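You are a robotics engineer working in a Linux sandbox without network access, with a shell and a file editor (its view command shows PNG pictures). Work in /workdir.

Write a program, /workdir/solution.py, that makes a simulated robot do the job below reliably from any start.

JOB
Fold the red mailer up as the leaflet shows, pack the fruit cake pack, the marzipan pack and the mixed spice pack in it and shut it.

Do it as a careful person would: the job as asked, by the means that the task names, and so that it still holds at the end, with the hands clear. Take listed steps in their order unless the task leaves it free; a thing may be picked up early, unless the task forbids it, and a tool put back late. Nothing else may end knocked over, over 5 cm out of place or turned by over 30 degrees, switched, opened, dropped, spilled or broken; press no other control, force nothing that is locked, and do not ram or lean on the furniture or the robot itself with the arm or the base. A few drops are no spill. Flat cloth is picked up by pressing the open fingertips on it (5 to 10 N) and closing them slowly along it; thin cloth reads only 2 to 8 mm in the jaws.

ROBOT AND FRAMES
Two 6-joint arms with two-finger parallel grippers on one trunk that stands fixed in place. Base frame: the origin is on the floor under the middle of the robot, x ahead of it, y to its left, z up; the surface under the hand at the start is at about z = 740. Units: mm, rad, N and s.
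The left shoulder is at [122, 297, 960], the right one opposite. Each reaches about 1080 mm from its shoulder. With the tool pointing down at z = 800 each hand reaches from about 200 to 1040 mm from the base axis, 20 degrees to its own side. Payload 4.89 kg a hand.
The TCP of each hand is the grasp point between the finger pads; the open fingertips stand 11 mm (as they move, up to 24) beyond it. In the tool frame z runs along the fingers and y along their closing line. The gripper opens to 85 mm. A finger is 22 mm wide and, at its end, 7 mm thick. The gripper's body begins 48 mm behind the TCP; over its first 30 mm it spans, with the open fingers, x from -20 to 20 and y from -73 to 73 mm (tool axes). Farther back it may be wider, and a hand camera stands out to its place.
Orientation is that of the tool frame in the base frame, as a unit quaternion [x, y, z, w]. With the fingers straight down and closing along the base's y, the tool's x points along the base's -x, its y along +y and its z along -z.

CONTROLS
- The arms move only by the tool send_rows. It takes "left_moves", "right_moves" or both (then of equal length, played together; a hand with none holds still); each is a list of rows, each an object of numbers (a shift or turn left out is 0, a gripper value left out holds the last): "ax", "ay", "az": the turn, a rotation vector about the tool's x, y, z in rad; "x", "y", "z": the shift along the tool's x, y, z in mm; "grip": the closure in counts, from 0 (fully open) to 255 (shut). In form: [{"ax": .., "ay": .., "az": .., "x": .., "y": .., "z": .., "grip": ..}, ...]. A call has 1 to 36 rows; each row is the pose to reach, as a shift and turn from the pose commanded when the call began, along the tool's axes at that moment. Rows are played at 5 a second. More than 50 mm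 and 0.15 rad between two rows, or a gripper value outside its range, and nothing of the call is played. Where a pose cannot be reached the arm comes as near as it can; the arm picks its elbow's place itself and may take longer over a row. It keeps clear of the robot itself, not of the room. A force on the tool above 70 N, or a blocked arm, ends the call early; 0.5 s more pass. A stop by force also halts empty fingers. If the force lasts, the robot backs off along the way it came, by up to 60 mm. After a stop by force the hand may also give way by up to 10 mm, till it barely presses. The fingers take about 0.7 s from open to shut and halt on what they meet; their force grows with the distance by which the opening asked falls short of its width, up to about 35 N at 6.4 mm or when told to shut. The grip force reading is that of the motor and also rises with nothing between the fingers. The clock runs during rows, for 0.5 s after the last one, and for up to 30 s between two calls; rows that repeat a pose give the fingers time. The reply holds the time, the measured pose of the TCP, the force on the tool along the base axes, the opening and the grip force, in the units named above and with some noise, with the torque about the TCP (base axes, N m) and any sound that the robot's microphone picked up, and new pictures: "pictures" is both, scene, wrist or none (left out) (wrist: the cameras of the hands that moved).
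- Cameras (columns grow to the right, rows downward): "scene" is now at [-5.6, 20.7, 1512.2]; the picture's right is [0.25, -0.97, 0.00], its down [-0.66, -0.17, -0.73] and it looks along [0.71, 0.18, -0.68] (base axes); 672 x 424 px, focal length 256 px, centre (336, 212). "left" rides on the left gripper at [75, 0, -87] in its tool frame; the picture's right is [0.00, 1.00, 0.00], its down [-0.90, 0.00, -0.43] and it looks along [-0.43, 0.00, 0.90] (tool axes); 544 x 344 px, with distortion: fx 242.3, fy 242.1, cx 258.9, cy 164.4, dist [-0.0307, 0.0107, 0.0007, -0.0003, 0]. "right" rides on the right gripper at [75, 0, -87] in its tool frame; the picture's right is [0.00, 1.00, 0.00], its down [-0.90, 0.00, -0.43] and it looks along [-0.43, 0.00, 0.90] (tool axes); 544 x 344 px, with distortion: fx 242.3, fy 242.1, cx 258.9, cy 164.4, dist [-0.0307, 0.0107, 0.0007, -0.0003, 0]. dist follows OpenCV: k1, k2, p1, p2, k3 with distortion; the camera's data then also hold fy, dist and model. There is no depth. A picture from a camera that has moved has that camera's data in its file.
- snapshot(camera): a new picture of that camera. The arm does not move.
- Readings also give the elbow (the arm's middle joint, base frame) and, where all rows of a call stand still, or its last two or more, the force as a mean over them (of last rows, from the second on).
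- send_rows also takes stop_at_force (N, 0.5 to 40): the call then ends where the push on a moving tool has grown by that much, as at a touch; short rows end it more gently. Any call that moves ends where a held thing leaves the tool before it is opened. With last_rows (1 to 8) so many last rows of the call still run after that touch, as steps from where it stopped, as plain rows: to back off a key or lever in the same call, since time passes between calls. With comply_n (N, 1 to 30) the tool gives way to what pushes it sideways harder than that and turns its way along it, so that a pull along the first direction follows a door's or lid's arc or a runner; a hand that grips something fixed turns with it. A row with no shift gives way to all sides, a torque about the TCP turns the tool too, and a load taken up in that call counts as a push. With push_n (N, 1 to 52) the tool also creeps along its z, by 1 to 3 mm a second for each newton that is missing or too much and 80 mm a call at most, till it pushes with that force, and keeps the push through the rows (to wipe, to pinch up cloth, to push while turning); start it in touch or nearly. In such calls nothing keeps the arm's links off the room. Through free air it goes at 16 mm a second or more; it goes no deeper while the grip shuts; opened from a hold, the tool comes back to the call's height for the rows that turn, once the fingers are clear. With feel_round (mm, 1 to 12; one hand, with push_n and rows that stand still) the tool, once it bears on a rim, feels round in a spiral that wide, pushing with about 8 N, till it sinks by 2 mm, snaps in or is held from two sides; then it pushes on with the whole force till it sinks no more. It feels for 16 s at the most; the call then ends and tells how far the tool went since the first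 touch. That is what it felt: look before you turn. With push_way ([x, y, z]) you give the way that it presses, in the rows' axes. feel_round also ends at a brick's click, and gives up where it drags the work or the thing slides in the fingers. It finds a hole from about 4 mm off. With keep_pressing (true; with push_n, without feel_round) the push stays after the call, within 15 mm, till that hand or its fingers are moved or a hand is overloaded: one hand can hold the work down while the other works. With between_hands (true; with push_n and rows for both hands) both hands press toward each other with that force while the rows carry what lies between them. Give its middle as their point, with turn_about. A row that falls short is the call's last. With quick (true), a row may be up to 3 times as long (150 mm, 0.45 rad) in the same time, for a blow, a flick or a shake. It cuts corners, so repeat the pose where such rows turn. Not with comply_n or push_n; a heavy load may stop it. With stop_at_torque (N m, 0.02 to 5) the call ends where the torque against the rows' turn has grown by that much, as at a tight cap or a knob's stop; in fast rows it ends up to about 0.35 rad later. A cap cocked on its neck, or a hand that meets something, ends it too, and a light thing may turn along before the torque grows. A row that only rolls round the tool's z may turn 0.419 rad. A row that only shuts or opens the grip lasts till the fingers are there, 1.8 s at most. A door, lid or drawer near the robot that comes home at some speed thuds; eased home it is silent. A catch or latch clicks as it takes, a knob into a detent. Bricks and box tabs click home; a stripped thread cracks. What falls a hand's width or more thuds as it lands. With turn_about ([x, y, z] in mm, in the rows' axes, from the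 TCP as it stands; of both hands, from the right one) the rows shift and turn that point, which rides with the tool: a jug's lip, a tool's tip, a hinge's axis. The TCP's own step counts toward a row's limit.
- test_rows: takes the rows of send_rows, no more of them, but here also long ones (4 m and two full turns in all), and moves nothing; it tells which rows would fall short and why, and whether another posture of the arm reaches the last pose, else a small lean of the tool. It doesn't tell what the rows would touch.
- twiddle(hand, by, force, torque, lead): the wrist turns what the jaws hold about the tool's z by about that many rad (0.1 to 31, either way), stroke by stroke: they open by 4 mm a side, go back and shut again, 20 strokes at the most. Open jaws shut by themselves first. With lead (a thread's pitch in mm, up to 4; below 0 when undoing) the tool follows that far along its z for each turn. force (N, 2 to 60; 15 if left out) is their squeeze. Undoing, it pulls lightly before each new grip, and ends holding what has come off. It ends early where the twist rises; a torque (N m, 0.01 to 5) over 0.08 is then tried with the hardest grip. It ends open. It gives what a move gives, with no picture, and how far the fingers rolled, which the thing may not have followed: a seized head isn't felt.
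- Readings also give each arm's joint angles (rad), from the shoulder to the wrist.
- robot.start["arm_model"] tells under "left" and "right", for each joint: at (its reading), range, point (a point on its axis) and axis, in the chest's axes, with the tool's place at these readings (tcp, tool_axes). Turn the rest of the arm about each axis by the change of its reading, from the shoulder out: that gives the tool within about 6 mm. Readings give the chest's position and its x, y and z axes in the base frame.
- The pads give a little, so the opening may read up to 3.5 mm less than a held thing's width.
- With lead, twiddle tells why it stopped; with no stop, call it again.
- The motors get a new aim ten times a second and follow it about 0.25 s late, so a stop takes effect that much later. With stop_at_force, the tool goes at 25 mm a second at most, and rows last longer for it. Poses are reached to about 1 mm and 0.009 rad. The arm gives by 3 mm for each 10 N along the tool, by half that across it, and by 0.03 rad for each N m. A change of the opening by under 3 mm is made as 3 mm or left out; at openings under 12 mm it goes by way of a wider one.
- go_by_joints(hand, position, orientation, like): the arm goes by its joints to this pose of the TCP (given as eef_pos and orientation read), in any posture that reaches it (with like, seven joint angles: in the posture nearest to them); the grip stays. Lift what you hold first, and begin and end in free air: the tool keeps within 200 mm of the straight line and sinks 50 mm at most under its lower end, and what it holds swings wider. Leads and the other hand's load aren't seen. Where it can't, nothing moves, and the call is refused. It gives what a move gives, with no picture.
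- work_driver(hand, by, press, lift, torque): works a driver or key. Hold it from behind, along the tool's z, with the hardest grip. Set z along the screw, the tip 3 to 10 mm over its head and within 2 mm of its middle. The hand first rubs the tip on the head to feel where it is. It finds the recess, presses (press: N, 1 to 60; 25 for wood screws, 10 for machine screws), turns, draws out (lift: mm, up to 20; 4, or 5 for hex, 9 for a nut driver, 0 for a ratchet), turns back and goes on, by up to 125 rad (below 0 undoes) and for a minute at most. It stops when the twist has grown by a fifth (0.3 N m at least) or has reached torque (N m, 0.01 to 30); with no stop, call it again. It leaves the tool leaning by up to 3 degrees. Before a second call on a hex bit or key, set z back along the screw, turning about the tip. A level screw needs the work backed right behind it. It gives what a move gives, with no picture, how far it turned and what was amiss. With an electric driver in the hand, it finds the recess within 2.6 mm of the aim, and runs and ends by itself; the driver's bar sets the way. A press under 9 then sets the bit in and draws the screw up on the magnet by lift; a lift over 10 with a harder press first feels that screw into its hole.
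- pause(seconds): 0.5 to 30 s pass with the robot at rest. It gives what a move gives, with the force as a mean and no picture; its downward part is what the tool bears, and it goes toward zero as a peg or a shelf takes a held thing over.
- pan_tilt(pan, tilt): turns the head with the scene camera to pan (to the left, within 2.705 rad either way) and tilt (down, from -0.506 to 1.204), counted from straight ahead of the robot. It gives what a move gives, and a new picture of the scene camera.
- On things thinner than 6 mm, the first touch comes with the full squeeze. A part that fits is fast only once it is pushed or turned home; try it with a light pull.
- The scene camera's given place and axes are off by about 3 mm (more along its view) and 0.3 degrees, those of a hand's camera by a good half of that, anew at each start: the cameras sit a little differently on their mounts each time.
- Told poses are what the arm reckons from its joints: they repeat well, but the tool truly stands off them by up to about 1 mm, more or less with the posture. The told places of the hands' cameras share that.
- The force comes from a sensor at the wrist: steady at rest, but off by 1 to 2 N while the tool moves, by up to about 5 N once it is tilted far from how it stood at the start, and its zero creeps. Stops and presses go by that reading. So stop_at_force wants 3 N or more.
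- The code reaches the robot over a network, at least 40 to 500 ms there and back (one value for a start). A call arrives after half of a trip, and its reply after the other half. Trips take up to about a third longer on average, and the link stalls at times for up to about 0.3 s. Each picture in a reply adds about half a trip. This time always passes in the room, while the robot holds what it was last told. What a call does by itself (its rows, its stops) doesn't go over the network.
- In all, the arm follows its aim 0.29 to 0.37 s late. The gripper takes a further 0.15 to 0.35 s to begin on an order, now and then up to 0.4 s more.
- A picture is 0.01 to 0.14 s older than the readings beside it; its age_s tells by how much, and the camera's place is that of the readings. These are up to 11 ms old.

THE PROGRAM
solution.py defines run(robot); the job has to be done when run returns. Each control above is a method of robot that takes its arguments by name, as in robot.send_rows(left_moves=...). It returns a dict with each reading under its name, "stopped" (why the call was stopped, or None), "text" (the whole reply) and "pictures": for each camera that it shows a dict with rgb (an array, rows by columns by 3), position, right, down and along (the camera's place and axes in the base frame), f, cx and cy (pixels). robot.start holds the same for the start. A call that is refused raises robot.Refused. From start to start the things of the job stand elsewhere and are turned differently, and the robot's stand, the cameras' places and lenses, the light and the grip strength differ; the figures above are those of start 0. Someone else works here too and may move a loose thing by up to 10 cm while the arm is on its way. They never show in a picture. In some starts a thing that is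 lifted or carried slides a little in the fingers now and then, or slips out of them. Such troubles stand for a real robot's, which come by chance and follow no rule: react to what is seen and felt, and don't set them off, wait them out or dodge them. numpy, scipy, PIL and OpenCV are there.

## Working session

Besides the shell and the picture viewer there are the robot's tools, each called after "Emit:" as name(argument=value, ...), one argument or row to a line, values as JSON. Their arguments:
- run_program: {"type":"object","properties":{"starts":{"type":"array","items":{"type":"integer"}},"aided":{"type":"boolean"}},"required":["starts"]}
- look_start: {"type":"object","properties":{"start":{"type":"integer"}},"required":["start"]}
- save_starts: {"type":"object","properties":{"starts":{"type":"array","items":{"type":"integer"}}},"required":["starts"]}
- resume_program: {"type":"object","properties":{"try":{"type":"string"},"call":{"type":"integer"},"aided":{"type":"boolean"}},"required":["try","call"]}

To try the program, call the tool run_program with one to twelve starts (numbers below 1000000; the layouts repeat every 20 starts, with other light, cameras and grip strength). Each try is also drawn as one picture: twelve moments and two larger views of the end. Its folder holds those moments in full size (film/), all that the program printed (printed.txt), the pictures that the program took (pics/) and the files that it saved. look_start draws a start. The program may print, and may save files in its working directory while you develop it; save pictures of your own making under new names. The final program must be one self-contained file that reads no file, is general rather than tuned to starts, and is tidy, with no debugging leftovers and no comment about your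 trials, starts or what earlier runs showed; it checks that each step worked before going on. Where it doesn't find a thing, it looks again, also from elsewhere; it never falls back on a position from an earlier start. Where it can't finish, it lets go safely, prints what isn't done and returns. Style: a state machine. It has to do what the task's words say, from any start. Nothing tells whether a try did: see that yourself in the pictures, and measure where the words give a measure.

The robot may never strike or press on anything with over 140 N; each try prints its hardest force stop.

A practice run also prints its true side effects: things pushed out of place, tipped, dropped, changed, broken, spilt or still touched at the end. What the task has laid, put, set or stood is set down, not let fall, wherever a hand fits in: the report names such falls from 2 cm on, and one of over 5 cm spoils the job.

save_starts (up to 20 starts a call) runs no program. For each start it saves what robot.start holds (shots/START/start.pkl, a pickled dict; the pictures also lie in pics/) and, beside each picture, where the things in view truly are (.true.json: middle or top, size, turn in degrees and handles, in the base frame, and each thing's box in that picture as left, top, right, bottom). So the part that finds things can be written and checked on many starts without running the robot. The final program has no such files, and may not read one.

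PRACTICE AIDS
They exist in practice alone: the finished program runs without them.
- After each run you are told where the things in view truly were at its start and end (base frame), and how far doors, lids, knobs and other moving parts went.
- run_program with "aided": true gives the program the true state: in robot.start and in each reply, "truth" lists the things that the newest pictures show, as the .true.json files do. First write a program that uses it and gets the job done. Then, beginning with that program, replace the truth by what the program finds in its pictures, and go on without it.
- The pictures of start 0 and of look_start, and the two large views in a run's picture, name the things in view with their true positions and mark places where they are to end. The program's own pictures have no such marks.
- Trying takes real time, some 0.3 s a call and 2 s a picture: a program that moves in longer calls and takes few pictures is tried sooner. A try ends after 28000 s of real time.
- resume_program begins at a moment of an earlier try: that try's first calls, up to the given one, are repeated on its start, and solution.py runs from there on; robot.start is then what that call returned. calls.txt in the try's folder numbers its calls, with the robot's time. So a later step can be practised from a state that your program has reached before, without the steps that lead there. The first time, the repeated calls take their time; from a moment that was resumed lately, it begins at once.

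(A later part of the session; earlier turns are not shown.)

Emit:
run_program(
  starts=[93,86,63,87,83,91,94,97],
  aided=false,
)

```text
start 93: the program ran to its end; ended at 951 s after 315 calls; force stops 0; side effects: none; picture: runs/061_start93/film.png
truly, at the start (base frame, mm): red mailer middle [792.0, 306.0, 741.0], turned -159.0 degrees; fruit cake pack middle [1033.0, 548.0, 755.0], turned 62.0 degrees; red mailer inside top [793.0, 303.0, 743.0], turned -159.0 degrees; marzipan pack middle [560.0, 98.0, 749.0], turned 39.0 degrees; mixed spice pack middle [696.0, 11.0, 750.0], turned -68.0 degrees; red mailer right front ear middle [652.0, 345.0, 741.0], turned to -0.0 degrees (shut 90.0, open 0.0); red mailer front wall middle [760.0, 388.0, 741.0], turned to 0.0 degrees (shut 90.0, open 0.0); red mailer right lid wing middle [758.0, 105.0, 741.0], turned to 0.0 degrees (shut 90.0, open 0.0); red mailer right outer wall middle [677.0, 262.0, 741.0], turned to -0.0 degrees (shut 90.0, open 0.0); red mailer right back ear middle [715.0, 184.0, 741.0], turned to 0.0 degrees (shut 90.0, open 0.0); red mailer right wall top middle [647.0, 251.0, 741.0], turned to 0.0 degrees (shut 90.0, open 0.0); red mailer right inner wall middle [618.0, 239.0, 741.0], turned to 0.0 degrees (shut 90.0, open 0.0)
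truly, at the end (base frame, mm): red mailer left wall top middle [604.0, 289.0, 799.0], turned to 92.6 degrees (shut 90.0, open 0.0); red mailer right wall top middle [636.0, 111.0, 799.0], turned to 92.2 degrees (shut 90.0, open 0.0); red mailer left outer wall middle [603.0, 292.0, 771.0], turned to 89.5 degrees (shut 90.0, open 0.0); red mailer left lid wing middle [606.0, 281.0, 776.0], turned to 89.5 degrees (shut 90.0, open 0.0); red mailer left inner wall middle [604.0, 285.0, 771.0], turned to 86.7 degrees (shut 90.0, open 0.0); red mailer right outer wall middle [637.0, 108.0, 771.0], turned to 89.5 degrees (shut 90.0, open 0.0); red mailer right lid wing middle [635.0, 119.0, 776.0], turned to 89.0 degrees (shut 90.0, open 0.0); red mailer right inner wall middle [635.0, 115.0, 771.0], turned to 87.1 degrees (shut 90.0, open 0.0); red mailer lid middle [621.0, 200.0, 797.0], turned to 91.5 degrees (shut 90.0, open 0.0); red mailer front wall middle [562.0, 189.0, 770.0], turned to 89.5 degrees (shut 90.0, open 0.0); red mailer back wall middle [678.0, 210.0, 771.0], turned to 90.8 degrees (shut 90.0, open 0.0)
truly, parts that move: red mailer right front ear turns from 90 (shut) to 0 (open) degrees: -0 at the start, -48.6 to 157 on the way, 89.5 at the end; red mailer front wall turns from 90 (shut) to 0 (open) degrees: 0 at the start, 0 to 152.1 on the way, 89.5 at the end; red mailer right lid wing turns from 90 (shut) to 0 (open) degrees: 0 at the start, 0 to 153.1 on the way, 89 at the end; red mailer right outer wall turns from 90 (shut) to 0 (open) degrees: -0 at the start, -0 to 95.4 on the way, 89.5 at the end; red mailer right back ear turns from 90 (shut) to 0 (open) degrees: 0 at the start, -10.4 to 157.8 on the way, 89.5 at the end; red mailer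 right wall top turns from 90 (shut) to 0 (open) degrees: 0 at the start, 0 to 94.4 on the way, 92.2 at the end; red mailer right inner wall turns from 90 (shut) to 0 (open) degrees: 0 at the start, 0 to 128.7 on the way, 87.1 at the end; red mailer lid turns from 90 (shut) to 0 (open) degrees: -0 at the start, -52.4 to 91.5 on the way, 91.5 at the end
The mailer is folded, packed and shut.
calls 315 time 950.6

start 86: the program ran to its end; ended at 956 s after 320 calls; force stops 0; side effects: none; picture: runs/061_start86/film.png
truly, at the start (base frame, mm): red mailer middle [747.0, 296.0, 741.0], turned -58.0 degrees; fruit cake pack middle [741.0, 609.0, 755.0], turned 31.0 degrees; red mailer inside top [751.0, 298.0, 743.0], turned -58.0 degrees; marzipan pack middle [695.0, 4.0, 749.0], turned -84.0 degrees; mixed spice pack middle [1021.0, 125.0, 750.0], turned 134.0 degrees; red mailer left inner wall middle [649.0, 455.0, 741.0], turned to 0.0 degrees (shut 90.0, open 0.0); red mailer left wall top middle [666.0, 428.0, 741.0], turned to 0.0 degrees (shut 90.0, open 0.0); red mailer left front ear middle [612.0, 349.0, 741.0], turned to -0.0 degrees (shut 90.0, open 0.0); red mailer left outer wall middle [683.0, 400.0, 741.0], turned to -0.0 degrees (shut 90.0, open 0.0); red mailer left back ear middle [760.0, 441.0, 741.0], turned to 0.0 degrees (shut 90.0, open 0.0); red mailer front wall middle [673.0, 250.0, 741.0], turned to 0.0 degrees (shut 90.0, open 0.0); red mailer right front ear middle [735.0, 152.0, 741.0], turned to -0.0 degrees (shut 90.0, open 0.0); red mailer left lid wing middle [842.0, 477.0, 741.0], turned to 0.0 degrees (shut 90.0, open 0.0); red mailer back wall middle [822.0, 343.0, 741.0], turned to -0.0 degrees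 (shut 90.0, open 0.0); red mailer right inner wall middle [846.0, 138.0, 741.0], turned to 0.0 degrees (shut 90.0, open 0.0); red mailer right wall top middle [829.0, 165.0, 741.0], turned to 0.0 degrees (shut 90.0, open 0.0)
truly, at the end (base frame, mm): red mailer left wall top middle [674.0, 232.0, 799.0], turned to 92.1 degrees (shut 90.0, open 0.0); red mailer right wall top middle [709.0, 55.0, 799.0], turned to 92.1 degrees (shut 90.0, open 0.0); red mailer left outer wall middle [673.0, 235.0, 771.0], turned to 89.5 degrees (shut 90.0, open 0.0); red mailer left lid wing middle [676.0, 225.0, 776.0], turned to 89.0 degrees (shut 90.0, open 0.0); red mailer left inner wall middle [675.0, 228.0, 771.0], turned to 87.2 degrees (shut 90.0, open 0.0); red mailer right outer wall middle [710.0, 52.0, 771.0], turned to 89.5 degrees (shut 90.0, open 0.0); red mailer right lid wing middle [708.0, 63.0, 776.0], turned to 90.2 degrees (shut 90.0, open 0.0); red mailer right inner wall middle [709.0, 59.0, 771.0], turned to 87.2 degrees (shut 90.0, open 0.0); red mailer lid middle [693.0, 144.0, 797.0], turned to 91.5 degrees (shut 90.0, open 0.0); red mailer back wall middle [749.0, 155.0, 771.0], turned to 90.8 degrees (shut 90.0, open 0.0); red mailer front wall middle [634.0, 132.0, 770.0], turned to 89.6 degrees (shut 90.0, open 0.0)
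truly, parts that move: red mailer left inner wall turns from 90 (shut) to 0 (open) degrees: 0 at the start, 0 to 130.3 on the way, 87.2 at the end; red mailer left wall top turns from 90 (shut) to 0 (open) degrees: 0 at the start, 0 to 94.5 on the way, 92.1 at the end; red mailer left front ear turns from 90 (shut) to 0 (open) degrees: -0 at the start, -33.3 to 160.1 on the way, 89.5 at the end; red mailer left outer wall turns from 90 (shut) to 0 (open) degrees: -0 at the start, -0.1 to 96.7 on the way, 89.5 at the end; red mailer left back ear turns from 90 (shut) to 0 (open) degrees: 0 at the start, -11.3 to 160.8 on the way, 89.5 at the end; red mailer front wall turns from 90 (shut) to 0 (open) degrees: 0 at the start, 0 to 148.3 on the way, 89.6 at the end; red mailer right front ear turns from 90 (shut) to 0 (open) degrees: -0 at the start, -33.3 to 156.7 on the way, 89.5 at the end; red mailer left lid wing turns from 90 (shut) to 0 (open) degrees: 0 at the start, -0.3 to 153.8 on the way, 89 at the end
Setback in packing: stopped in row 14 (left hand): the held thing left the tool; the commanded pose is now the measured one
The mailer is folded, packed and shut.
calls 320 time 955.6

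start 63: the program ran to its end; ended at 961 s after 319 calls; force stops 0; side effects: none; picture: runs/061_start63/film.png
truly, at the start (base frame, mm): red mailer middle [741.0, 312.0, 741.0], turned -70.0 degrees; fruit cake pack middle [850.0, 771.0, 755.0], turned -26.0 degrees; red mailer inside top [745.0, 313.0, 743.0], turned -70.0 degrees; marzipan pack middle [705.0, -71.0, 749.0], turned -158.0 degrees; mixed spice pack middle [764.0, 38.0, 750.0], turned -70.0 degrees; red mailer left front ear middle [620.0, 391.0, 741.0], turned to -0.0 degrees (shut 90.0, open 0.0); red mailer left inner wall middle [678.0, 487.0, 741.0], turned to 0.0 degrees (shut 90.0, open 0.0); red mailer left wall top middle [688.0, 457.0, 741.0], turned to 0.0 degrees (shut 90.0, open 0.0); red mailer left outer wall middle [699.0, 427.0, 741.0], turned to -0.0 degrees (shut 90.0, open 0.0); red mailer front wall middle [659.0, 282.0, 741.0], turned to 0.0 degrees (shut 90.0, open 0.0); red mailer left back ear middle [783.0, 450.0, 741.0], turned to 0.0 degrees (shut 90.0, open 0.0); red mailer right front ear middle [699.0, 173.0, 741.0], turned to -0.0 degrees (shut 90.0, open 0.0); red mailer right inner wall middle [805.0, 136.0, 741.0], turned to 0.0 degrees (shut 90.0, open 0.0)
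truly, at the end (base frame, mm): red mailer left wall top middle [676.0, 235.0, 799.0], turned to 92.6 degrees (shut 90.0, open 0.0); red mailer right wall top middle [711.0, 58.0, 799.0], turned to 91.9 degrees (shut 90.0, open 0.0); red mailer left outer wall middle [675.0, 238.0, 771.0], turned to 89.5 degrees (shut 90.0, open 0.0); red mailer right outer wall middle [711.0, 55.0, 771.0], turned to 89.5 degrees (shut 90.0, open 0.0); red mailer left lid wing middle [678.0, 228.0, 776.0], turned to 88.9 degrees (shut 90.0, open 0.0); red mailer right lid wing middle [709.0, 67.0, 776.0], turned to 91.0 degrees (shut 90.0, open 0.0); red mailer left inner wall middle [676.0, 231.0, 771.0], turned to 86.6 degrees (shut 90.0, open 0.0); red mailer right inner wall middle [710.0, 62.0, 771.0], turned to 87.3 degrees (shut 90.0, open 0.0); red mailer lid middle [694.0, 147.0, 797.0], turned to 91.5 degrees (shut 90.0, open 0.0); red mailer back wall middle [751.0, 158.0, 771.0], turned to 90.8 degrees (shut 90.0, open 0.0); red mailer front wall middle [635.0, 135.0, 770.0], turned to 89.5 degrees (shut 90.0, open 0.0)
truly, parts that move: red mailer left front ear turns from 90 (shut) to 0 (open) degrees: -0 at the start, -36.1 to 161.4 on the way, 89.5 at the end; red mailer left inner wall turns from 90 (shut) to 0 (open) degrees: 0 at the start, 0 to 130.2 on the way, 86.6 at the end; red mailer left wall top turns from 90 (shut) to 0 (open) degrees: 0 at the start, 0 to 94.7 on the way, 92.6 at the end; red mailer left outer wall turns from 90 (shut) to 0 (open) degrees: -0 at the start, -0.1 to 95.3 on the way, 89.5 at the end; red mailer front wall turns from 90 (shut) to 0 (open) degrees: 0 at the start, 0 to 148.9 on the way, 89.5 at the end; red mailer left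 back ear turns from 90 (shut) to 0 (open) degrees: 0 at the start, -15.8 to 157.8 on the way, 89.5 at the end; red mailer right front ear turns from 90 (shut) to 0 (open) degrees: -0 at the start, -36.1 to 158.9 on the way, 89.5 at the end; red mailer right inner wall turns from 90 (shut) to 0 (open) degrees: 0 at the start, 0 to 133.3 on the way, 87.3 at the end
Setback in making room round the mailer: the mixed spice pack is not in the fingers
The mailer is folded, packed and shut.
calls 319 time 960.2

start 87: the program ran to its end; ended at 935 s after 300 calls; force stops 1, the hardest at 70 N; side effects: none; picture: runs/061_start87/film.png
truly, at the start (base frame, mm): red mailer middle [723.0, 275.0, 741.0], turned -156.0 degrees; fruit cake pack middle [933.0, 521.0, 755.0], turned 163.0 degrees; red mailer inside top [725.0, 272.0, 743.0], turned -156.0 degrees; marzipan pack middle [487.0, 111.0, 749.0], turned 3.0 degrees; mixed spice pack middle [635.0, -28.0, 750.0], turned -24.0 degrees; red mailer right front ear middle [582.0, 307.0, 741.0], turned to -0.0 degrees (shut 90.0, open 0.0); red mailer right lid wing middle [701.0, 73.0, 741.0], turned to 0.0 degrees (shut 90.0, open 0.0); red mailer right back ear middle [653.0, 149.0, 741.0], turned to 0.0 degrees (shut 90.0, open 0.0); red mailer right inner wall middle [553.0, 199.0, 741.0], turned to 0.0 degrees (shut 90.0, open 0.0); red mailer front wall middle [687.0, 355.0, 741.0], turned to 0.0 degrees (shut 90.0, open 0.0); red mailer right wall top middle [582.0, 212.0, 741.0], turned to 0.0 degrees (shut 90.0, open 0.0); red mailer right outer wall middle [611.0, 225.0, 741.0], turned to -0.0 degrees (shut 90.0, open 0.0); red mailer tuck flap middle [828.0, 41.0, 741.0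], turned to -0.0 degrees (shut 90.0, open 0.0); red mailer lid middle [795.0, 116.0, 741.0], turned to -0.0 degrees (shut 90.0, open 0.0); red mailer back wall middle [759.0, 195.0, 741.0], turned to -0.0 degrees (shut 90.0, open 0.0); red mailer left front ear middle [794.0, 402.0, 741.0], turned to -0.0 degrees (shut 90.0, open 0.0)
truly, at the end (base frame, mm): red mailer left wall top middle [641.0, 263.0, 799.0], turned to 92.6 degrees (shut 90.0, open 0.0); red mailer right wall top middle [677.0, 86.0, 799.0], turned to 92.6 degrees (shut 90.0, open 0.0); red mailer left outer wall middle [641.0, 266.0, 771.0], turned to 89.5 degrees (shut 90.0, open 0.0); red mailer left lid wing middle [643.0, 255.0, 776.0], turned to 88.9 degrees (shut 90.0, open 0.0); red mailer right outer wall middle [678.0, 82.0, 771.0], turned to 89.5 degrees (shut 90.0, open 0.0); red mailer right lid wing middle [676.0, 93.0, 776.0], turned to 89.1 degrees (shut 90.0, open 0.0); red mailer left inner wall middle [642.0, 259.0, 771.0], turned to 86.7 degrees (shut 90.0, open 0.0); red mailer right inner wall middle [676.0, 89.0, 771.0], turned to 86.7 degrees (shut 90.0, open 0.0); red mailer lid middle [660.0, 174.0, 797.0], turned to 91.5 degrees (shut 90.0, open 0.0); red mailer back wall middle [717.0, 186.0, 771.0], turned to 90.8 degrees (shut 90.0, open 0.0); red mailer front wall middle [601.0, 162.0, 770.0], turned to 89.4 degrees (shut 90.0, open 0.0); mailer leaflet middle [1073.0, -10.0, 873.0], turned -133.0 degrees
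truly, parts that move: red mailer right front ear turns from 90 (shut) to 0 (open) degrees: -0 at the start, -35.8 to 157.3 on the way, 89.5 at the end; red mailer right lid wing turns from 90 (shut) to 0 (open) degrees: 0 at the start, 0 to 153.4 on the way, 89.1 at the end; red mailer right back ear turns from 90 (shut) to 0 (open) degrees: 0 at the start, -0.9 to 159.3 on the way, 89.5 at the end; red mailer right inner wall turns from 90 (shut) to 0 (open) degrees: 0 at the start, -0.1 to 131 on the way, 86.7 at the end; red mailer front wall turns from 90 (shut) to 0 (open) degrees: 0 at the start, 0 to 148.8 on the way, 89.4 at the end; red mailer right wall top turns from 90 (shut) to 0 (open) degrees: 0 at the start, -0.1 to 94.7 on the way, 92.6 at the end; red mailer right outer wall turns from 90 (shut) to 0 (open) degrees: -0 at the start, -0.1 to 98.6 on the way, 89.5 at the end; red mailer tuck flap turns from 90 (shut) to 0 (open) degrees: -0 at the start, -1.2 to 113 on the way, 88.1 at the end
Setback in folding the back wall: stopped in row 34 (left hand): the force on the tool passed its limit at 70 N (the readings are from after the stop); the commanded pose is now the measured one
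The mailer is folded, packed and shut.
calls 300 time 934.8

start 83: the program ran to its end; ended at 1066 s after 310 calls; force stops 0; side effects: none; picture: runs/061_start83/film.png
truly, at the start (base frame, mm): red mailer middle [741.0, 312.0, 741.0], turned -70.0 degrees; fruit cake pack middle [850.0, 771.0, 755.0], turned -26.0 degrees; red mailer inside top [745.0, 313.0, 743.0], turned -70.0 degrees; marzipan pack middle [705.0, -71.0, 749.0], turned -158.0 degrees; mixed spice pack middle [764.0, 38.0, 750.0], turned -70.0 degrees; red mailer left front ear middle [620.0, 391.0, 741.0], turned to -0.0 degrees (shut 90.0, open 0.0); red mailer left inner wall middle [678.0, 487.0, 741.0], turned to 0.0 degrees (shut 90.0, open 0.0); red mailer left wall top middle [688.0, 457.0, 741.0], turned to 0.0 degrees (shut 90.0, open 0.0); red mailer left outer wall middle [699.0, 427.0, 741.0], turned to -0.0 degrees (shut 90.0, open 0.0); red mailer right front ear middle [699.0, 173.0, 741.0], turned to -0.0 degrees (shut 90.0, open 0.0); red mailer front wall middle [659.0, 282.0, 741.0], turned to 0.0 degrees (shut 90.0, open 0.0); red mailer right inner wall middle [805.0, 136.0, 741.0], turned to 0.0 degrees (shut 90.0, open 0.0); red mailer left back ear middle [783.0, 450.0, 741.0], turned to 0.0 degrees (shut 90.0, open 0.0); red mailer right wall top middle [794.0, 166.0, 741.0], turned to 0.0 degrees (shut 90.0, open 0.0); red mailer right outer wall middle [783.0, 197.0, 741.0], turned to -0.0 degrees (shut 90.0, open 0.0)
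truly, at the end (base frame, mm): red mailer left wall top middle [665.0, 224.0, 799.0], turned to 92.9 degrees (shut 90.0, open 0.0); red mailer right wall top middle [699.0, 47.0, 799.0], turned to 92.4 degrees (shut 90.0, open 0.0); red mailer left outer wall middle [664.0, 228.0, 771.0], turned to 89.5 degrees (shut 90.0, open 0.0); red mailer right outer wall middle [699.0, 44.0, 771.0], turned to 89.5 degrees (shut 90.0, open 0.0); red mailer left lid wing middle [667.0, 216.0, 776.0], turned to 89.7 degrees (shut 90.0, open 0.0); red mailer right lid wing middle [697.0, 56.0, 776.0], turned to 91.8 degrees (shut 90.0, open 0.0); red mailer left inner wall middle [666.0, 221.0, 771.0], turned to 86.4 degrees (shut 90.0, open 0.0); red mailer right inner wall middle [698.0, 51.0, 771.0], turned to 86.9 degrees (shut 90.0, open 0.0); red mailer lid middle [682.0, 136.0, 797.0], turned to 91.5 degrees (shut 90.0, open 0.0); red mailer back wall middle [739.0, 147.0, 771.0], turned to 90.8 degrees (shut 90.0, open 0.0); red mailer front wall middle [624.0, 125.0, 770.0], turned to 89.5 degrees (shut 90.0, open 0.0)
truly, parts that move: red mailer left front ear turns from 90 (shut) to 0 (open) degrees: -0 at the start, -42.2 to 159.8 on the way, 89.5 at the end; red mailer left inner wall turns from 90 (shut) to 0 (open) degrees: 0 at the start, 0 to 129.8 on the way, 86.4 at the end; red mailer left wall top turns from 90 (shut) to 0 (open) degrees: 0 at the start, 0 to 94.8 on the way, 92.9 at the end; red mailer left outer wall turns from 90 (shut) to 0 (open) degrees: -0 at the start, -0.1 to 95.7 on the way, 89.5 at the end; red mailer right front ear turns from 90 (shut) to 0 (open) degrees: -0 at the start, -42.2 to 156.9 on the way, 89.5 at the end; red mailer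 front wall turns from 90 (shut) to 0 (open) degrees: 0 at the start, 0 to 150.4 on the way, 89.5 at the end; red mailer right inner wall turns from 90 (shut) to 0 (open) degrees: 0 at the start, 0 to 131.4 on the way, 86.9 at the end; red mailer left back ear turns from 90 (shut) to 0 (open) degrees: 0 at the start, -18.3 to 161.7 on the way, 89.5 at the end
The mailer is folded, packed and shut.
calls 310 time 1065.2

start 91: the program ran to its end; ended at 1068 s after 337 calls; force stops 0; side effects: none; picture: runs/061_start91/film.png
truly, at the start (base frame, mm): red mailer middle [900.0, 211.0, 741.0], turned 79.0 degrees; fruit cake pack middle [949.0, 473.0, 755.0], turned 109.0 degrees; red mailer inside top [896.0, 212.0, 743.0], turned 79.0 degrees; marzipan pack middle [659.0, 7.0, 749.0], turned -54.0 degrees; mixed spice pack middle [506.0, -68.0, 750.0], turned 105.0 degrees; red mailer right lid wing middle [747.0, 346.0, 741.0], turned to 0.0 degrees (shut 90.0, open 0.0); red mailer tuck flap middle [648.0, 260.0, 741.0], turned to -0.0 degrees (shut 90.0, open 0.0); red mailer right back ear middle [837.0, 342.0, 741.0], turned to 0.0 degrees (shut 90.0, open 0.0); red mailer lid middle [729.0, 245.0, 741.0], turned to -0.0 degrees (shut 90.0, open 0.0); red mailer left lid wing middle [708.0, 143.0, 741.0], turned to 0.0 degrees (shut 90.0, open 0.0); red mailer back wall middle [813.0, 228.0, 741.0], turned to -0.0 degrees (shut 90.0, open 0.0); red mailer right inner wall middle [936.0, 394.0, 741.0], turned to 0.0 degrees (shut 90.0, open 0.0); red mailer right wall top middle [930.0, 363.0, 741.0], turned to 0.0 degrees (shut 90.0, open 0.0); red mailer left back ear middle [793.0, 114.0, 741.0], turned to 0.0 degrees (shut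 90.0, open 0.0); red mailer right outer wall middle [923.0, 331.0, 741.0], turned to 0.0 degrees (shut 90.0, open 0.0)
truly, at the end (base frame, mm): red mailer left wall top middle [633.0, 260.0, 799.0], turned to 92.6 degrees (shut 90.0, open 0.0); red mailer right wall top middle [668.0, 83.0, 799.0], turned to 92.3 degrees (shut 90.0, open 0.0); red mailer left outer wall middle [633.0, 263.0, 771.0], turned to 89.5 degrees (shut 90.0, open 0.0); red mailer left lid wing middle [635.0, 252.0, 776.0], turned to 88.9 degrees (shut 90.0, open 0.0); red mailer right outer wall middle [668.0, 80.0, 771.0], turned to 89.5 degrees (shut 90.0, open 0.0); red mailer right lid wing middle [667.0, 91.0, 776.0], turned to 89.7 degrees (shut 90.0, open 0.0); red mailer left inner wall middle [634.0, 256.0, 771.0], turned to 86.7 degrees (shut 90.0, open 0.0); red mailer right inner wall middle [667.0, 87.0, 771.0], turned to 87.0 degrees (shut 90.0, open 0.0); red mailer lid middle [651.0, 172.0, 797.0], turned to 91.4 degrees (shut 90.0, open 0.0); red mailer back wall middle [708.0, 183.0, 771.0], turned to 90.9 degrees (shut 90.0, open 0.0); red mailer front wall middle [592.0, 160.0, 770.0], turned to 89.3 degrees (shut 90.0, open 0.0)
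truly, parts that move: red mailer right lid wing turns from 90 (shut) to 0 (open) degrees: 0 at the start, 0 to 154.5 on the way, 89.7 at the end; red mailer tuck flap turns from 90 (shut) to 0 (open) degrees: -0 at the start, -0 to 113.2 on the way, 88.1 at the end; red mailer right back ear turns from 90 (shut) to 0 (open) degrees: 0 at the start, -14.4 to 158.8 on the way, 89.5 at the end; red mailer lid turns from 90 (shut) to 0 (open) degrees: -0 at the start, -53.7 to 91.5 on the way, 91.4 at the end; red mailer left lid wing turns from 90 (shut) to 0 (open) degrees: 0 at the start, -0.5 to 153 on the way, 88.9 at the end; red mailer back wall turns from 90 (shut) to 0 (open) degrees: -0 at the start, -0 to 141.6 on the way, 90.9 at the end; red mailer right inner wall turns from 90 (shut) to 0 (open) degrees: 0 at the start, 0 to 132.7 on the way, 87 at the end; red mailer right wall top turns from 90 (shut) to 0 (open) degrees: 0 at the start, 0 to 94.7 on the way, 92.3 at the end
The mailer is folded, packed and shut.
calls 337 time 1067.9

start 94: the program ran to its end; ended at 949 s after 322 calls; force stops 0; side effects: none; picture: runs/061_start94/film.png
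truly, at the start (base frame, mm): red mailer middle [819.0, 316.0, 741.0], turned -151.0 degrees; fruit cake pack middle [909.0, 534.0, 755.0], turned -121.0 degrees; red mailer inside top [821.0, 312.0, 743.0], turned -151.0 degrees; marzipan pack middle [589.0, 142.0, 749.0], turned 91.0 degrees; mixed spice pack middle [695.0, 70.0, 750.0], turned -174.0 degrees; red mailer right front ear middle [676.0, 336.0, 741.0], turned to -0.0 degrees (shut 90.0, open 0.0); red mailer front wall middle [777.0, 393.0, 741.0], turned to 0.0 degrees (shut 90.0, open 0.0); red mailer right lid wing middle [812.0, 112.0, 741.0], turned to 0.0 degrees (shut 90.0, open 0.0); red mailer right inner wall middle [655.0, 226.0, 741.0], turned to 0.0 degrees (shut 90.0, open 0.0); red mailer right back ear middle [759.0, 184.0, 741.0], turned to 0.0 degrees (shut 90.0, open 0.0); red mailer right wall top middle [683.0, 241.0, 741.0], turned to 0.0 degrees (shut 90.0, open 0.0); red mailer right outer wall middle [712.0, 257.0, 741.0], turned to -0.0 degrees (shut 90.0, open 0.0); red mailer left front ear middle [879.0, 447.0, 741.0], turned to -0.0 degrees (shut 90.0, open 0.0)
truly, at the end (base frame, mm): red mailer left wall top middle [638.0, 260.0, 799.0], turned to 92.7 degrees (shut 90.0, open 0.0); red mailer right wall top middle [673.0, 83.0, 799.0], turned to 92.4 degrees (shut 90.0, open 0.0); red mailer left outer wall middle [638.0, 264.0, 771.0], turned to 89.5 degrees (shut 90.0, open 0.0); red mailer left lid wing middle [640.0, 252.0, 776.0], turned to 90.5 degrees (shut 90.0, open 0.0); red mailer right outer wall middle [674.0, 80.0, 771.0], turned to 89.5 degrees (shut 90.0, open 0.0); red mailer right lid wing middle [672.0, 91.0, 776.0], turned to 88.9 degrees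 (shut 90.0, open 0.0); red mailer left inner wall middle [639.0, 257.0, 771.0], turned to 86.6 degrees (shut 90.0, open 0.0); red mailer right inner wall middle [672.0, 87.0, 771.0], turned to 86.9 degrees (shut 90.0, open 0.0); red mailer lid middle [656.0, 172.0, 797.0], turned to 91.5 degrees (shut 90.0, open 0.0); red mailer back wall middle [713.0, 183.0, 771.0], turned to 90.8 degrees (shut 90.0, open 0.0); red mailer front wall middle [598.0, 160.0, 770.0], turned to 89.5 degrees (shut 90.0, open 0.0); mailer leaflet middle [1076.0, -15.0, 873.0], turned -135.0 degrees
truly, parts that move: red mailer right front ear turns from 90 (shut) to 0 (open) degrees: -0 at the start, -47.4 to 157.3 on the way, 89.5 at the end; red mailer front wall turns from 90 (shut) to 0 (open) degrees: 0 at the start, 0 to 151.8 on the way, 89.5 at the end; red mailer right lid wing turns from 90 (shut) to 0 (open) degrees: 0 at the start, 0 to 153 on the way, 88.9 at the end; red mailer right inner wall turns from 90 (shut) to 0 (open) degrees: 0 at the start, 0 to 132 on the way, 86.9 at the end; red mailer right back ear turns from 90 (shut) to 0 (open) degrees: 0 at the start, -11.4 to 157.7 on the way, 89.6 at the end; red mailer right wall top turns from 90 (shut) to 0 (open) degrees: 0 at the start, 0 to 94.8 on the way, 92.4 at the end; red mailer right outer wall turns from 90 (shut) to 0 (open) degrees: -0 at the start, -0.1 to 96.6 on the way, 89.5 at the end; red mailer left front ear turns from 90 (shut) to 0 (open) degrees: -0 at the start, -47.4 to 164.8 on the way, 89.5 at the end
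Setback in making room round the mailer: the fruit cake pack is not in the fingers
The mailer is folded, packed and shut.
calls 322 time 948.8

start 97: the program ran to its end; ended at 932 s after 320 calls; force stops 0; side effects: none; picture: runs/061_start97/film.png
truly, at the start (base frame, mm): red mailer middle [780.0, 335.0, 741.0], turned 151.0 degrees; fruit cake pack middle [736.0, 669.0, 755.0], turned -105.0 degrees; red mailer inside top [778.0, 332.0, 743.0], turned 151.0 degrees; marzipan pack middle [913.0, -13.0, 749.0], turned 43.0 degrees; mixed spice pack middle [751.0, 19.0, 750.0], turned -161.0 degrees; red mailer tuck flap middle [656.0, 110.0, 741.0], turned to -0.0 degrees (shut 90.0, open 0.0); red mailer right inner wall middle [616.0, 425.0, 741.0], turned to 0.0 degrees (shut 90.0, open 0.0); red mailer left lid wing middle [785.0, 131.0, 741.0], turned to 0.0 degrees (shut 90.0, open 0.0); red mailer lid middle [696.0, 183.0, 741.0], turned to -0.0 degrees (shut 90.0, open 0.0); red mailer right wall top middle [644.0, 410.0, 741.0], turned to 0.0 degrees (shut 90.0, open 0.0); red mailer right outer wall middle [673.0, 394.0, 741.0], turned to -0.0 degrees (shut 90.0, open 0.0); red mailer right lid wing middle [604.0, 231.0, 741.0], turned to 0.0 degrees (shut 90.0, open 0.0); red mailer right back ear middle [636.0, 315.0, 741.0], turned to 0.0 degrees (shut 90.0, open 0.0); red mailer right front ear middle [720.0, 467.0, 741.0], turned to -0.0 degrees (shut 90.0, open 0.0); red mailer back wall middle [737.0, 258.0, 741.0], turned to -0.0 degrees (shut 90.0, open 0.0); red mailer left back ear middle [840.0, 203.0, 741.0], turned to 0.0 degrees (shut 90.0, open 0.0)
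truly, at the end (base frame, mm): red mailer left wall top middle [682.0, 229.0, 799.0], turned to 92.3 degrees (shut 90.0, open 0.0); red mailer right wall top middle [716.0, 52.0, 799.0], turned to 91.8 degrees (shut 90.0, open 0.0); red mailer left outer wall middle [682.0, 232.0, 771.0], turned to 89.5 degrees (shut 90.0, open 0.0); red mailer left lid wing middle [684.0, 221.0, 776.0], turned to 88.9 degrees (shut 90.0, open 0.0); red mailer right outer wall middle [717.0, 48.0, 771.0], turned to 89.5 degrees (shut 90.0, open 0.0); red mailer left inner wall middle [683.0, 225.0, 771.0], turned to 87.0 degrees (shut 90.0, open 0.0); red mailer right lid wing middle [715.0, 59.0, 776.0], turned to 89.0 degrees (shut 90.0, open 0.0); red mailer right inner wall middle [716.0, 55.0, 771.0], turned to 87.5 degrees (shut 90.0, open 0.0); red mailer lid middle [700.0, 140.0, 797.0], turned to 91.4 degrees (shut 90.0, open 0.0); red mailer back wall middle [757.0, 151.0, 771.0], turned to 90.9 degrees (shut 90.0, open 0.0); red mailer front wall middle [641.0, 129.0, 770.0], turned to 89.4 degrees (shut 90.0, open 0.0)
truly, parts that move: red mailer tuck flap turns from 90 (shut) to 0 (open) degrees: -0 at the start, -0 to 112.8 on the way, 88.1 at the end; red mailer right inner wall turns from 90 (shut) to 0 (open) degrees: 0 at the start, 0 to 130.6 on the way, 87.5 at the end; red mailer left lid wing turns from 90 (shut) to 0 (open) degrees: 0 at the start, -0.1 to 152.1 on the way, 88.9 at the end; red mailer lid turns from 90 (shut) to 0 (open) degrees: -0 at the start, -52.7 to 91.5 on the way, 91.4 at the end; red mailer right wall top turns from 90 (shut) to 0 (open) degrees: 0 at the start, 0 to 94 on the way, 91.8 at the end; red mailer right outer wall turns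 from 90 (shut) to 0 (open) degrees: -0 at the start, -0.1 to 97 on the way, 89.5 at the end; red mailer right lid wing turns from 90 (shut) to 0 (open) degrees: 0 at the start, 0 to 153.8 on the way, 89 at the end; red mailer right back ear turns from 90 (shut) to 0 (open) degrees: 0 at the start, -12.6 to 156.2 on the way, 89.5 at the end
Setback in making room round the mailer: stopped in row 3 (right hand): the held thing left the tool; the commanded pose is now the measured one
Setback in packing: stopped in row 3 (left hand): the held thing left the tool; the commanded pose is now the measured one
The mailer is folded, packed and shut.
calls 320 time 932.1
```

```bash
cd /workdir
for s in 86 87; do echo "== $s"; grep -B4 -A12 '^!!' runs/061_start$s/trace.txt | grep -v 'withdraw/release' | cut -c1-150; done; for d in runs/060_* runs/061_*; do echo "${d#runs/} $(grep -c 'roll_side.*p52' $d/trace.txt) $(grep -c 'inside.*None' $d/trace.txt) $(grep 'inside' $d/trace.txt | grep -v '^[0-9]' | sed 's/ *inside //; s/(array.*) \[/[/' | awk '{a[$1]=$0} END{for(k in a) printf "%s ", a[k]}')"; done
```

```text
== 86
260 789s stow/take L4 w60 z6    
261 792s stow/take L6 w34/6.8 z6    
262 793s stow/take L3 w34/6.9 z41    
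263 796s stow/convey L24 pics w32 z45    ['row 14 (left hand): held thing left tool']
!! pack Setback('stopped in row 14 (left hand): the held thing left the tool; the commanded pose is now the measured one')
266 805s observe/look LR23 w85 z271    
267 806s observe/look LR6 pics w85 z280    
   fit True [692. 140.] -78.2 {'lid': -21, 'Rwing': 93, 'Lwing': 91, 'tuck': 56}
   pack cake (array([739.2, 613.8]), 32) 
   pack marzipan (array([655.4, 368.6]), -61) 
== pack after call 267
268 811s take/make_way R17 w85 z260    
269 817s close_look/look L24 w60 z242    
270 819s close_look/look L6 pics w60 z110    
   pack marzipan (array([656.4, 369.2]), -61) 
== 87
67 219s back_wall/fold_back_wall R4 w0/36.1 z71    
68 223s fold_back_wall/hold L11 w0/35.1 z13    
69 224s hold/bear_down L2 p35 w0/34.9 z8 l[-4,0,18]   
70 232s back_wall/fold_back_wall R34 w0/35.0 z38 l[-1,3,4] r[-3,-4,5]   ['row 34 (left hand): force on tool passed its limit at 70 N (readings are fro
!! back_wall Setback('stopped in row 34 (left hand): the force on the tool passed its limit at 70 N (the readings are from after the stop); the comman
75 245s observe/look LR26 w85 z279    
76 246s observe/look LR4 pics w85 z279    
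   fit True [668.8 250.2] 163.1 {'front': 76, 'Lfe': -17, 'Rfe': -16, 'back': 66, 'lid': -17}
   pack cake (array([939.7, 530.4]), -21) 
   pack marzipan (array([385.6, -28.5]), -54) 
   pack spice None 
== back_wall after call 76
== turn_to_front after call 76
060_start63 2 0 cake [-22.4 -17.6] marzipan [-14.2  33.4] spice [ 61.  -17.2] 
060_start65 3 0 cake [-28.5 -16.8] marzipan [-13.3  30.3] spice [ 62.5 -13.3] 
060_start66 3 0 cake [-21.7  -9.7] marzipan [-13.2  35.2] spice [ 61.3 -14.1] 
060_start68 4 0 cake [-24.1 -16. ] marzipan [-14.5  33.4] spice [ 60.1 -11.7] 
060_start69 2 0 cake [-21.6 -19. ] marzipan [-12.5  28.7] spice [ 63.5 -14.8] 
060_start71 2 0 cake [-26.2 -14.4] marzipan [-14.7  33.9] spice [ 54.  -12.6] 
060_start72 2 0 cake [-22.5 -14.2] marzipan [-14.4  33.6] spice [ 59.3 -11.5] 
060_start73 2 0 cake [-22.8 -15.9] marzipan [-15.   33.6] spice [ 57.8 -10.9] 
060_start75 3 0 cake [-24.  -16.7] marzipan [-16.3  31.5] spice [ 58.3 -14. ] 
060_start80 2 0 cake [-28.1 -13.9] marzipan [-15.4  34. ] spice [ 59.4 -10.1] 
060_start86 2 0 cake [-23.4 -14.2] marzipan [-12.   32.9] spice [ 56.2 -10.5] 
060_start93 2 0 cake [-22.4 -16.9] marzipan [-16.1  33.3] spice [ 54.6 -15.5] 
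061_start63 2 0 cake [-23.7 -17.2] marzipan [-15.7  33.8] spice [ 60.4 -16.5] 
061_start83 2 0 cake [-22.5 -14.5] marzipan [-15.5  31.8] spice [ 60.9 -13.5] 
061_start86 3 0 cake [-23.1 -14.1] marzipan [-15.   33.2] spice [ 54.7 -12.9] 
061_start87 2 0 cake [-23.  -15.6] marzipan [-15.5  32.5] spice [ 58.5 -11.8] 
061_start91 2 0 cake [-21.6 -16. ] marzipan [-17.1  31.7] spice [ 54.7 -13.3] 
061_start93 2 0 cake [-22.3 -16.7] marzipan [-14.6  32.7] spice [ 55.4 -15.9] 
061_start94 2 0 cake [-24.7 -13.5] marzipan [-15.8  34. ] spice [ 57.3 -10.7] 
061_start97 2 0 cake [-23.  -14.5] marzipan [-14.6  32.8] spice [ 60.7 -11.8] 
```

```bash
cd /workdir && wc -l src/*.py && cat src/h_job.py && ls
```

```text
  291 src/a_rig.py
  109 src/b_model.py
  310 src/c_see.py
  105 src/d_cell.py
  255 src/e_fold.py
  235 src/f_pack.py
  122 src/g_lid.py
  343 src/h_job.py
 1770 total


def work_spot(table, arms):
    """The place on the table at which both arms have the most room round the mailer."""
    right, left = (distance_to(arms[hand].foot) for hand in ("right", "left"))
    margin = np.min([table.inside - 95, (865 - right) / 2, (left - 570) / 2, (735 - left) / 2,
                     (table.clear - 310) / 2], axis=0)
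    score = np.minimum(margin, 12) - distance_to(vec(690, 160)) / 20
    return vec(*PLAN[np.unravel_index(score.argmax(), score.shape)], TABLE)


def carry_stages(box, centre, yaw, table):
    """Places that lead the mailer to a new one: the short or the long way round, whichever keeps off the leaflet."""
    short = wrap(yaw - box.yaw)
    share = np.linspace(0.0, 1.0, 13)
    early, late = np.minimum(2 * share, 1), np.maximum(2 * share - 1, 0)
    options = []
    for turning in (short, short - 360 * np.sign(short)):
        for delay, (moves, turns) in enumerate(((share, share), (early, late), (late, early))):
            stages = [box.placed(box.centre + (centre - box.centre) * moved, box.yaw + turning * turned)
                      for moved, turned in zip(moves, turns)]
            gaps = np.array([lookup(table.clear, np.vstack(stage.corners())).min() for stage in stages])
            options.append((np.maximum(50 - gaps, 0).sum() + abs(turning) / 4 + 5 * delay, stages))
    return min(options, key=lambda option: option[0])[1]


class Job(Closer, Packer):
    """The state machine. Each state does one step, checks it, and names the state that follows."""

    # For each state: how often it may be entered, and what is left undone if the job ends there.
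    STATES = {
        "survey": (3, "finding the mailer and the packs"),
        "clear_table": (22, "making room round the mailer"),
        "fetch": (9, "drawing the mailer within reach"),
        "front_wall": (14, "folding the front wall"),
        "move_to_spot": (6, "moving the mailer to the work spot"),
        "back_wall": (6, "folding the back wall"),
        "turn_to_front": (5, "turning the mailer to the front"),
        "ears": (7, "folding the ears"),
        "outer_walls": (8, "raising the outer walls"),
        "inner_walls": (6, "locking the inner walls"),
        "lid_flaps": (9, "folding the lid's wings and tuck flap"),
        "pack": (14, "packing"),
        "shut": (4, "shutting the lid"),
    }

    def __init__(self, robot):
        super().__init__(robot)
        self.locked = []

    def run(self, state="survey"):
        visits, shaken = Counter(), False
        while state != "done":
            visits[state] += 1
            try:
                if visits[state] > self.STATES[state][0]:
                    raise Trouble("it did not work in several attempts")
                if shaken:
                    self.recover()
                state, shaken = getattr(self, state)(), False
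            except (Setback, self.rig.robot.Refused) as setback:
                print(f"Setback in {self.STATES[state][1]}: {setback}")
                shaken = True
            except Trouble as trouble:
                self.give_up(state, trouble)
                return
        print("The mailer is folded, packed and shut.")

    def withdraw(self):
        """Sets down what is held, and lifts both hands off the work."""
        rig = self.rig
        if self.still_held():
            self.put_back()
        for hand in HANDS:
            if rig.measured(hand).tip[2] < TABLE + 190:
                self.release(hand, 60 if rig.width(hand) > 0.8 else 0)

    def recover(self):
        self.withdraw()
        if self.box:
            self.spot_packs(self.observe())

    def give_up(self, state, trouble):
        steps = [step for _, step in self.STATES.values()][list(self.STATES).index(state):]
        print(f"Stopped because {trouble}. Not done: {', '.join(steps)}.")
        try:
            self.withdraw()
            for hand in HANDS:
                self.make_way(hand)
        except (Setback, self.rig.robot.Refused) as setback:
            print(f"The hands could not be drawn back all the way: {setback}")

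    def spot_packs(self, views):
        """Notes where the views show loose packs to have been moved to."""
        for name, before in list(self.packs.items()):
            if name not in self.packed and self.spot_pack(name, views, before.foot):
                if np.linalg.norm(self.packs[name].foot - before.foot) < 20:
                    self.packs[name] = before

    def at_spot(self, yaw):
        return np.linalg.norm(self.box.centre - self.spot) < 25 and abs(wrap(self.box.yaw - yaw)) < 8

    def within_reach(self, least):
        """The nearest place, at least that far off, at which the hands get at the front wall."""
        box, towards = self.box, bearing(self.spot - self.box.centre)
        for length in range(least, 320, 20):
            for swing in (0, -20, 20, -40, 40, -60, 60) if length else (0,):
                place = box.placed(box.centre + heading(towards + swing) * length, box.yaw)
                steady = lookup(self.table.inside, [place.centre, place.at(0, 52)]).min() > 70
                if (steady or not length) and self.front_wall_plan(place):
                    return place
        raise Trouble("there is no place at which both hands reach the front wall")

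    def elbow_room(self):
        """For each cell of the plan, how far it is from where the mailer and the hands will pass."""
        start = self.within_reach(0) if self.box.folds["front wall"] < 68 else self.box
        stages = [self.box, *carry_stages(start, self.spot, LID_TO_RIGHT, self.table)]
        swept = footprint([corners for stage in stages for corners in stage.corners()])
        return np.minimum(room(swept == 0) - 40, distance_to(self.spot) - 262)

    def confirm(self, hand):
        """Makes sure that the mailer was not moved while the other hand went to hold it."""
        before = self.box
        self.observe([hand])
        shift = np.linalg.norm(self.box.centre - before.centre) + 2 * abs(wrap(self.box.yaw - before.yaw))
        if shift > 14:
            raise Setback("the mailer has been moved")
        if shift < 5:
            self.box = before

    def over_tray(self, name):
        return np.all(np.abs(self.box.local(self.packs[name].foot)) < (HALF_LENGTH + 10, HALF_WIDTH + 10))

    def is_packed(self, hand, name):
        """Checks on a pack that was set down in the mailer. If it is not seen there, the table is looked over for it."""
        inside = self.packs[name]
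        if not self.spot_inside(hand, name):
            if self.spot_pack(name, self.observe()) and not self.over_tray(name):
                return False
            self.packs[name] = inside
            self.make_way(other(hand))
            self.spot_inside(hand, name)
        return True

    def survey(self):
        views = self.views(self.rig.robot.start)
        box, support = find_blank(views)
        for pan in (0.5, 0.0, -0.4):
            if support > 0.8:
                break
            for hand in HANDS:
                self.make_way(hand)
            views += self.views(self.rig.robot.pan_tilt(pan=pan, tilt=0.75))
            box, support = find_blank(views)
        if support <= 0.8:
            raise Trouble("the flat mailer is nowhere to be seen")
        self.table, self.box = Table(views), box
        self.spot = work_spot(self.table, self.rig.arm)
        views += self.observe()
        for name in PACK_SIZES:
            if not self.spot_pack(name, views):
                self.search(name)
        return "clear_table"

    def clear_table(self):
        """Parks the packs that lie in the way or out of easy reach."""
        gap = self.elbow_room()
        for name, pack in self.packs.items():
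            if lookup(gap, pack.sheets()[0][0]).min() < 0 or not any(self.grasps(pack, for_packing=True)):
                self.park(name, gap - 8)
                self.spot_packs(self.observe())
                return "clear_table"
        return "front_wall" if self.box.folds["front wall"] < 68 and self.box.folds["back wall"] < 20 else "move_to_spot"

    def fetch(self):
        shift = self.within_reach(20).centre - self.box.centre
        self.make_way("right")
        self.drag(unit(shift) * min(np.linalg.norm(shift) + 12, 70))
        self.spot_packs(self.observe())
        return "clear_table"

    def front_wall(self):
        plan = self.front_wall_plan(self.box)
        if plan is None:
            return "fetch"
        hand, axes, holder = plan
        self.hold(other(hand), holder, 35)
        self.confirm(hand)
        self.expected = {"front wall": 85, "left front ear": -16, "right front ear": -16}
        self.fold_front_wall(hand, axes)
        self.let_go(other(hand))
        self.spot_packs(self.observe())
        return "clear_table"

    def move_to_spot(self):
        if self.at_spot(LID_TO_RIGHT):
            return "back_wall"
        self.make_way("right")
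        self.carry(carry_stages(self.box, self.spot, LID_TO_RIGHT, self.table))
        self.spot_packs(self.observe())
        return "clear_table"

    def back_wall(self):
        angle = self.box.folds["back wall"]
        if angle > 62:
            return "turn_to_front"
        if not self.at_spot(LID_TO_RIGHT):
            return "move_to_spot"
        if angle < 24:
            self.expected = {"back wall": 38, "front wall": 77}
            self.crease_back_wall()
        else:
            self.expected = {"back wall": 74, "lid": -27}
            self.fold_back_wall()
        self.observe()
        return "back_wall"

    def turn_to_front(self):
        if self.at_spot(FRONT_FACING):
            return "ears"
        self.make_way("right")
        self.carry(carry_stages(self.box, self.spot, FRONT_FACING, self.table))
        self.observe()
        return "turn_to_front"

    def ears(self):
        for hand in ("right", "left"):
            ends = [end for end in ("back", "front") if self.box.folds[f"{hand} {end} ear"] < 76]
            if ends:
                self.hold_base(other(hand))
                for end in ends:
                    self.expected[f"{hand} {end} ear"] = 92
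                    self.fold_ear(hand, end)
                self.let_go(other(hand))
                self.observe()
                return "ears"
        return "outer_walls"

    def outer_walls(self):
        for hand in ("left", "right"):
            if self.box.folds[f"{hand} outer wall"] < 35:
                self.hold_base(other(hand))
                self.expected = {f"{hand} outer wall": 52, f"{hand} inner wall": 21}
                self.raise_side(hand)
                self.let_go(other(hand))
                self.observe()
                return "outer_walls"
        return "inner_walls"

    def lock(self, hand):
        """Rolls one side in, and notes that its panels stand square if its tabs click."""
        panels = [f"{hand} {name}" for name in ("outer wall", "wall top", "inner wall", "front ear", "back ear")]
        self.expected = dict(zip(panels, (85, 55, 100)))
        if not self.roll_side(hand, not self.locked):
            raise Setback(f"the tabs of the {hand} wall did not click")
        square = dict.fromkeys([*panels, "front wall", "back wall"], 90.0)
        self.box, self.expected = self.box.folded(square), {}
        self.springy = [name for name in self.springy if name not in square]
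        self.locked.append(hand)

    def inner_walls(self):
        if len(self.locked) == 2:
            return "lid_flaps"
        if self.locked:
            self.steady("right")
        else:
            self.square_walls("left")
            self.lock("right")
            self.rig.reach("left", self.rig.aim["left"].moved(UP * 80), loose=True)
            self.observe(["left"])
        self.lock("left")
        for hand in HANDS:
            self.release(hand, 36)
        self.observe()
        return "inner_walls"

    def lid_flaps(self):
        folds = self.box.folds
        hand = next((hand for hand in ("right", "left") if folds[f"{hand} lid wing"] < 78), None)
        if hand:
            self.hold_floor(other(hand))
            self.expected = {f"{hand} lid wing": 88}
            if folds[f"{hand} lid wing"] < 40:
                self.swing_wing(hand)
            self.squeeze_wing(hand)
        elif folds["tuck flap"] < 48:
            hand = "left"
            self.hold_floor(other(hand))
            self.expected = {"tuck flap": 64}
            self.fold_tuck(hand)
        else:
            return "pack"
        self.rig.reach(hand, *self.rig.route(hand, self.lookout(hand), 200))
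        self.let_go(other(hand))
        self.spot_packs(self.observe())
        return "lid_flaps"

    def pack(self):
        name = next((name for name in STOWAGE if name not in self.packed), None)
        if name is None:
            self.observe()
            return "shut"
        if name not in self.packs:
            self.search(name)
        if self.over_tray(name):
            self.make_way("left")
            if self.spot_inside("right", name):    # it slipped out over the mailer
                self.packed.append(name)
            else:
                self.search(name)
            return "pack"
        grasp = next(self.grasps(self.packs[name], for_packing=True), None)
        if grasp is None:
            self.park(name, distance_to(self.spot) - 230)
            return "pack"
        place, goal = self.berth(name, grasp)
        self.stow(grasp, place)
        self.packed.append(name)
        way = level(goal - place.foot) if np.linalg.norm((goal - place.foot)[:2]) > 1 else np.zeros(3)
        for gap in (6, 11, 15):
            if not self.is_packed(grasp.hand, name):
                self.packed.remove(name)
                break
            if way @ (goal - self.packs[name].foot) < 9:
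                break
            self.nudge(grasp.hand, self.packs[name], goal, gap)
        return "pack"

    def shut(self):
        if self.box.folds["lid"] < 72:
            self.steady("right")
            self.expected = {"lid": 90, "tuck flap": 90}
            self.close_lid("left")
            self.let_go("right")
        level_with_walls = self.press_lid("left")
        self.rig.wait(5.0)
        self.expected["lid"] = 90
        self.observe()
        return "done" if level_with_walls and self.box.folds["lid"] > 80 else "shut"


def run(robot):
    Job(robot).run()
MUJOCO_LOG.TXT
__pycache__
dev
g1.txt
g2.txt
m.png
m_scene.png
pics
runs
shots
solution.py
src
src_old
start0
v1.png
v2.png
```

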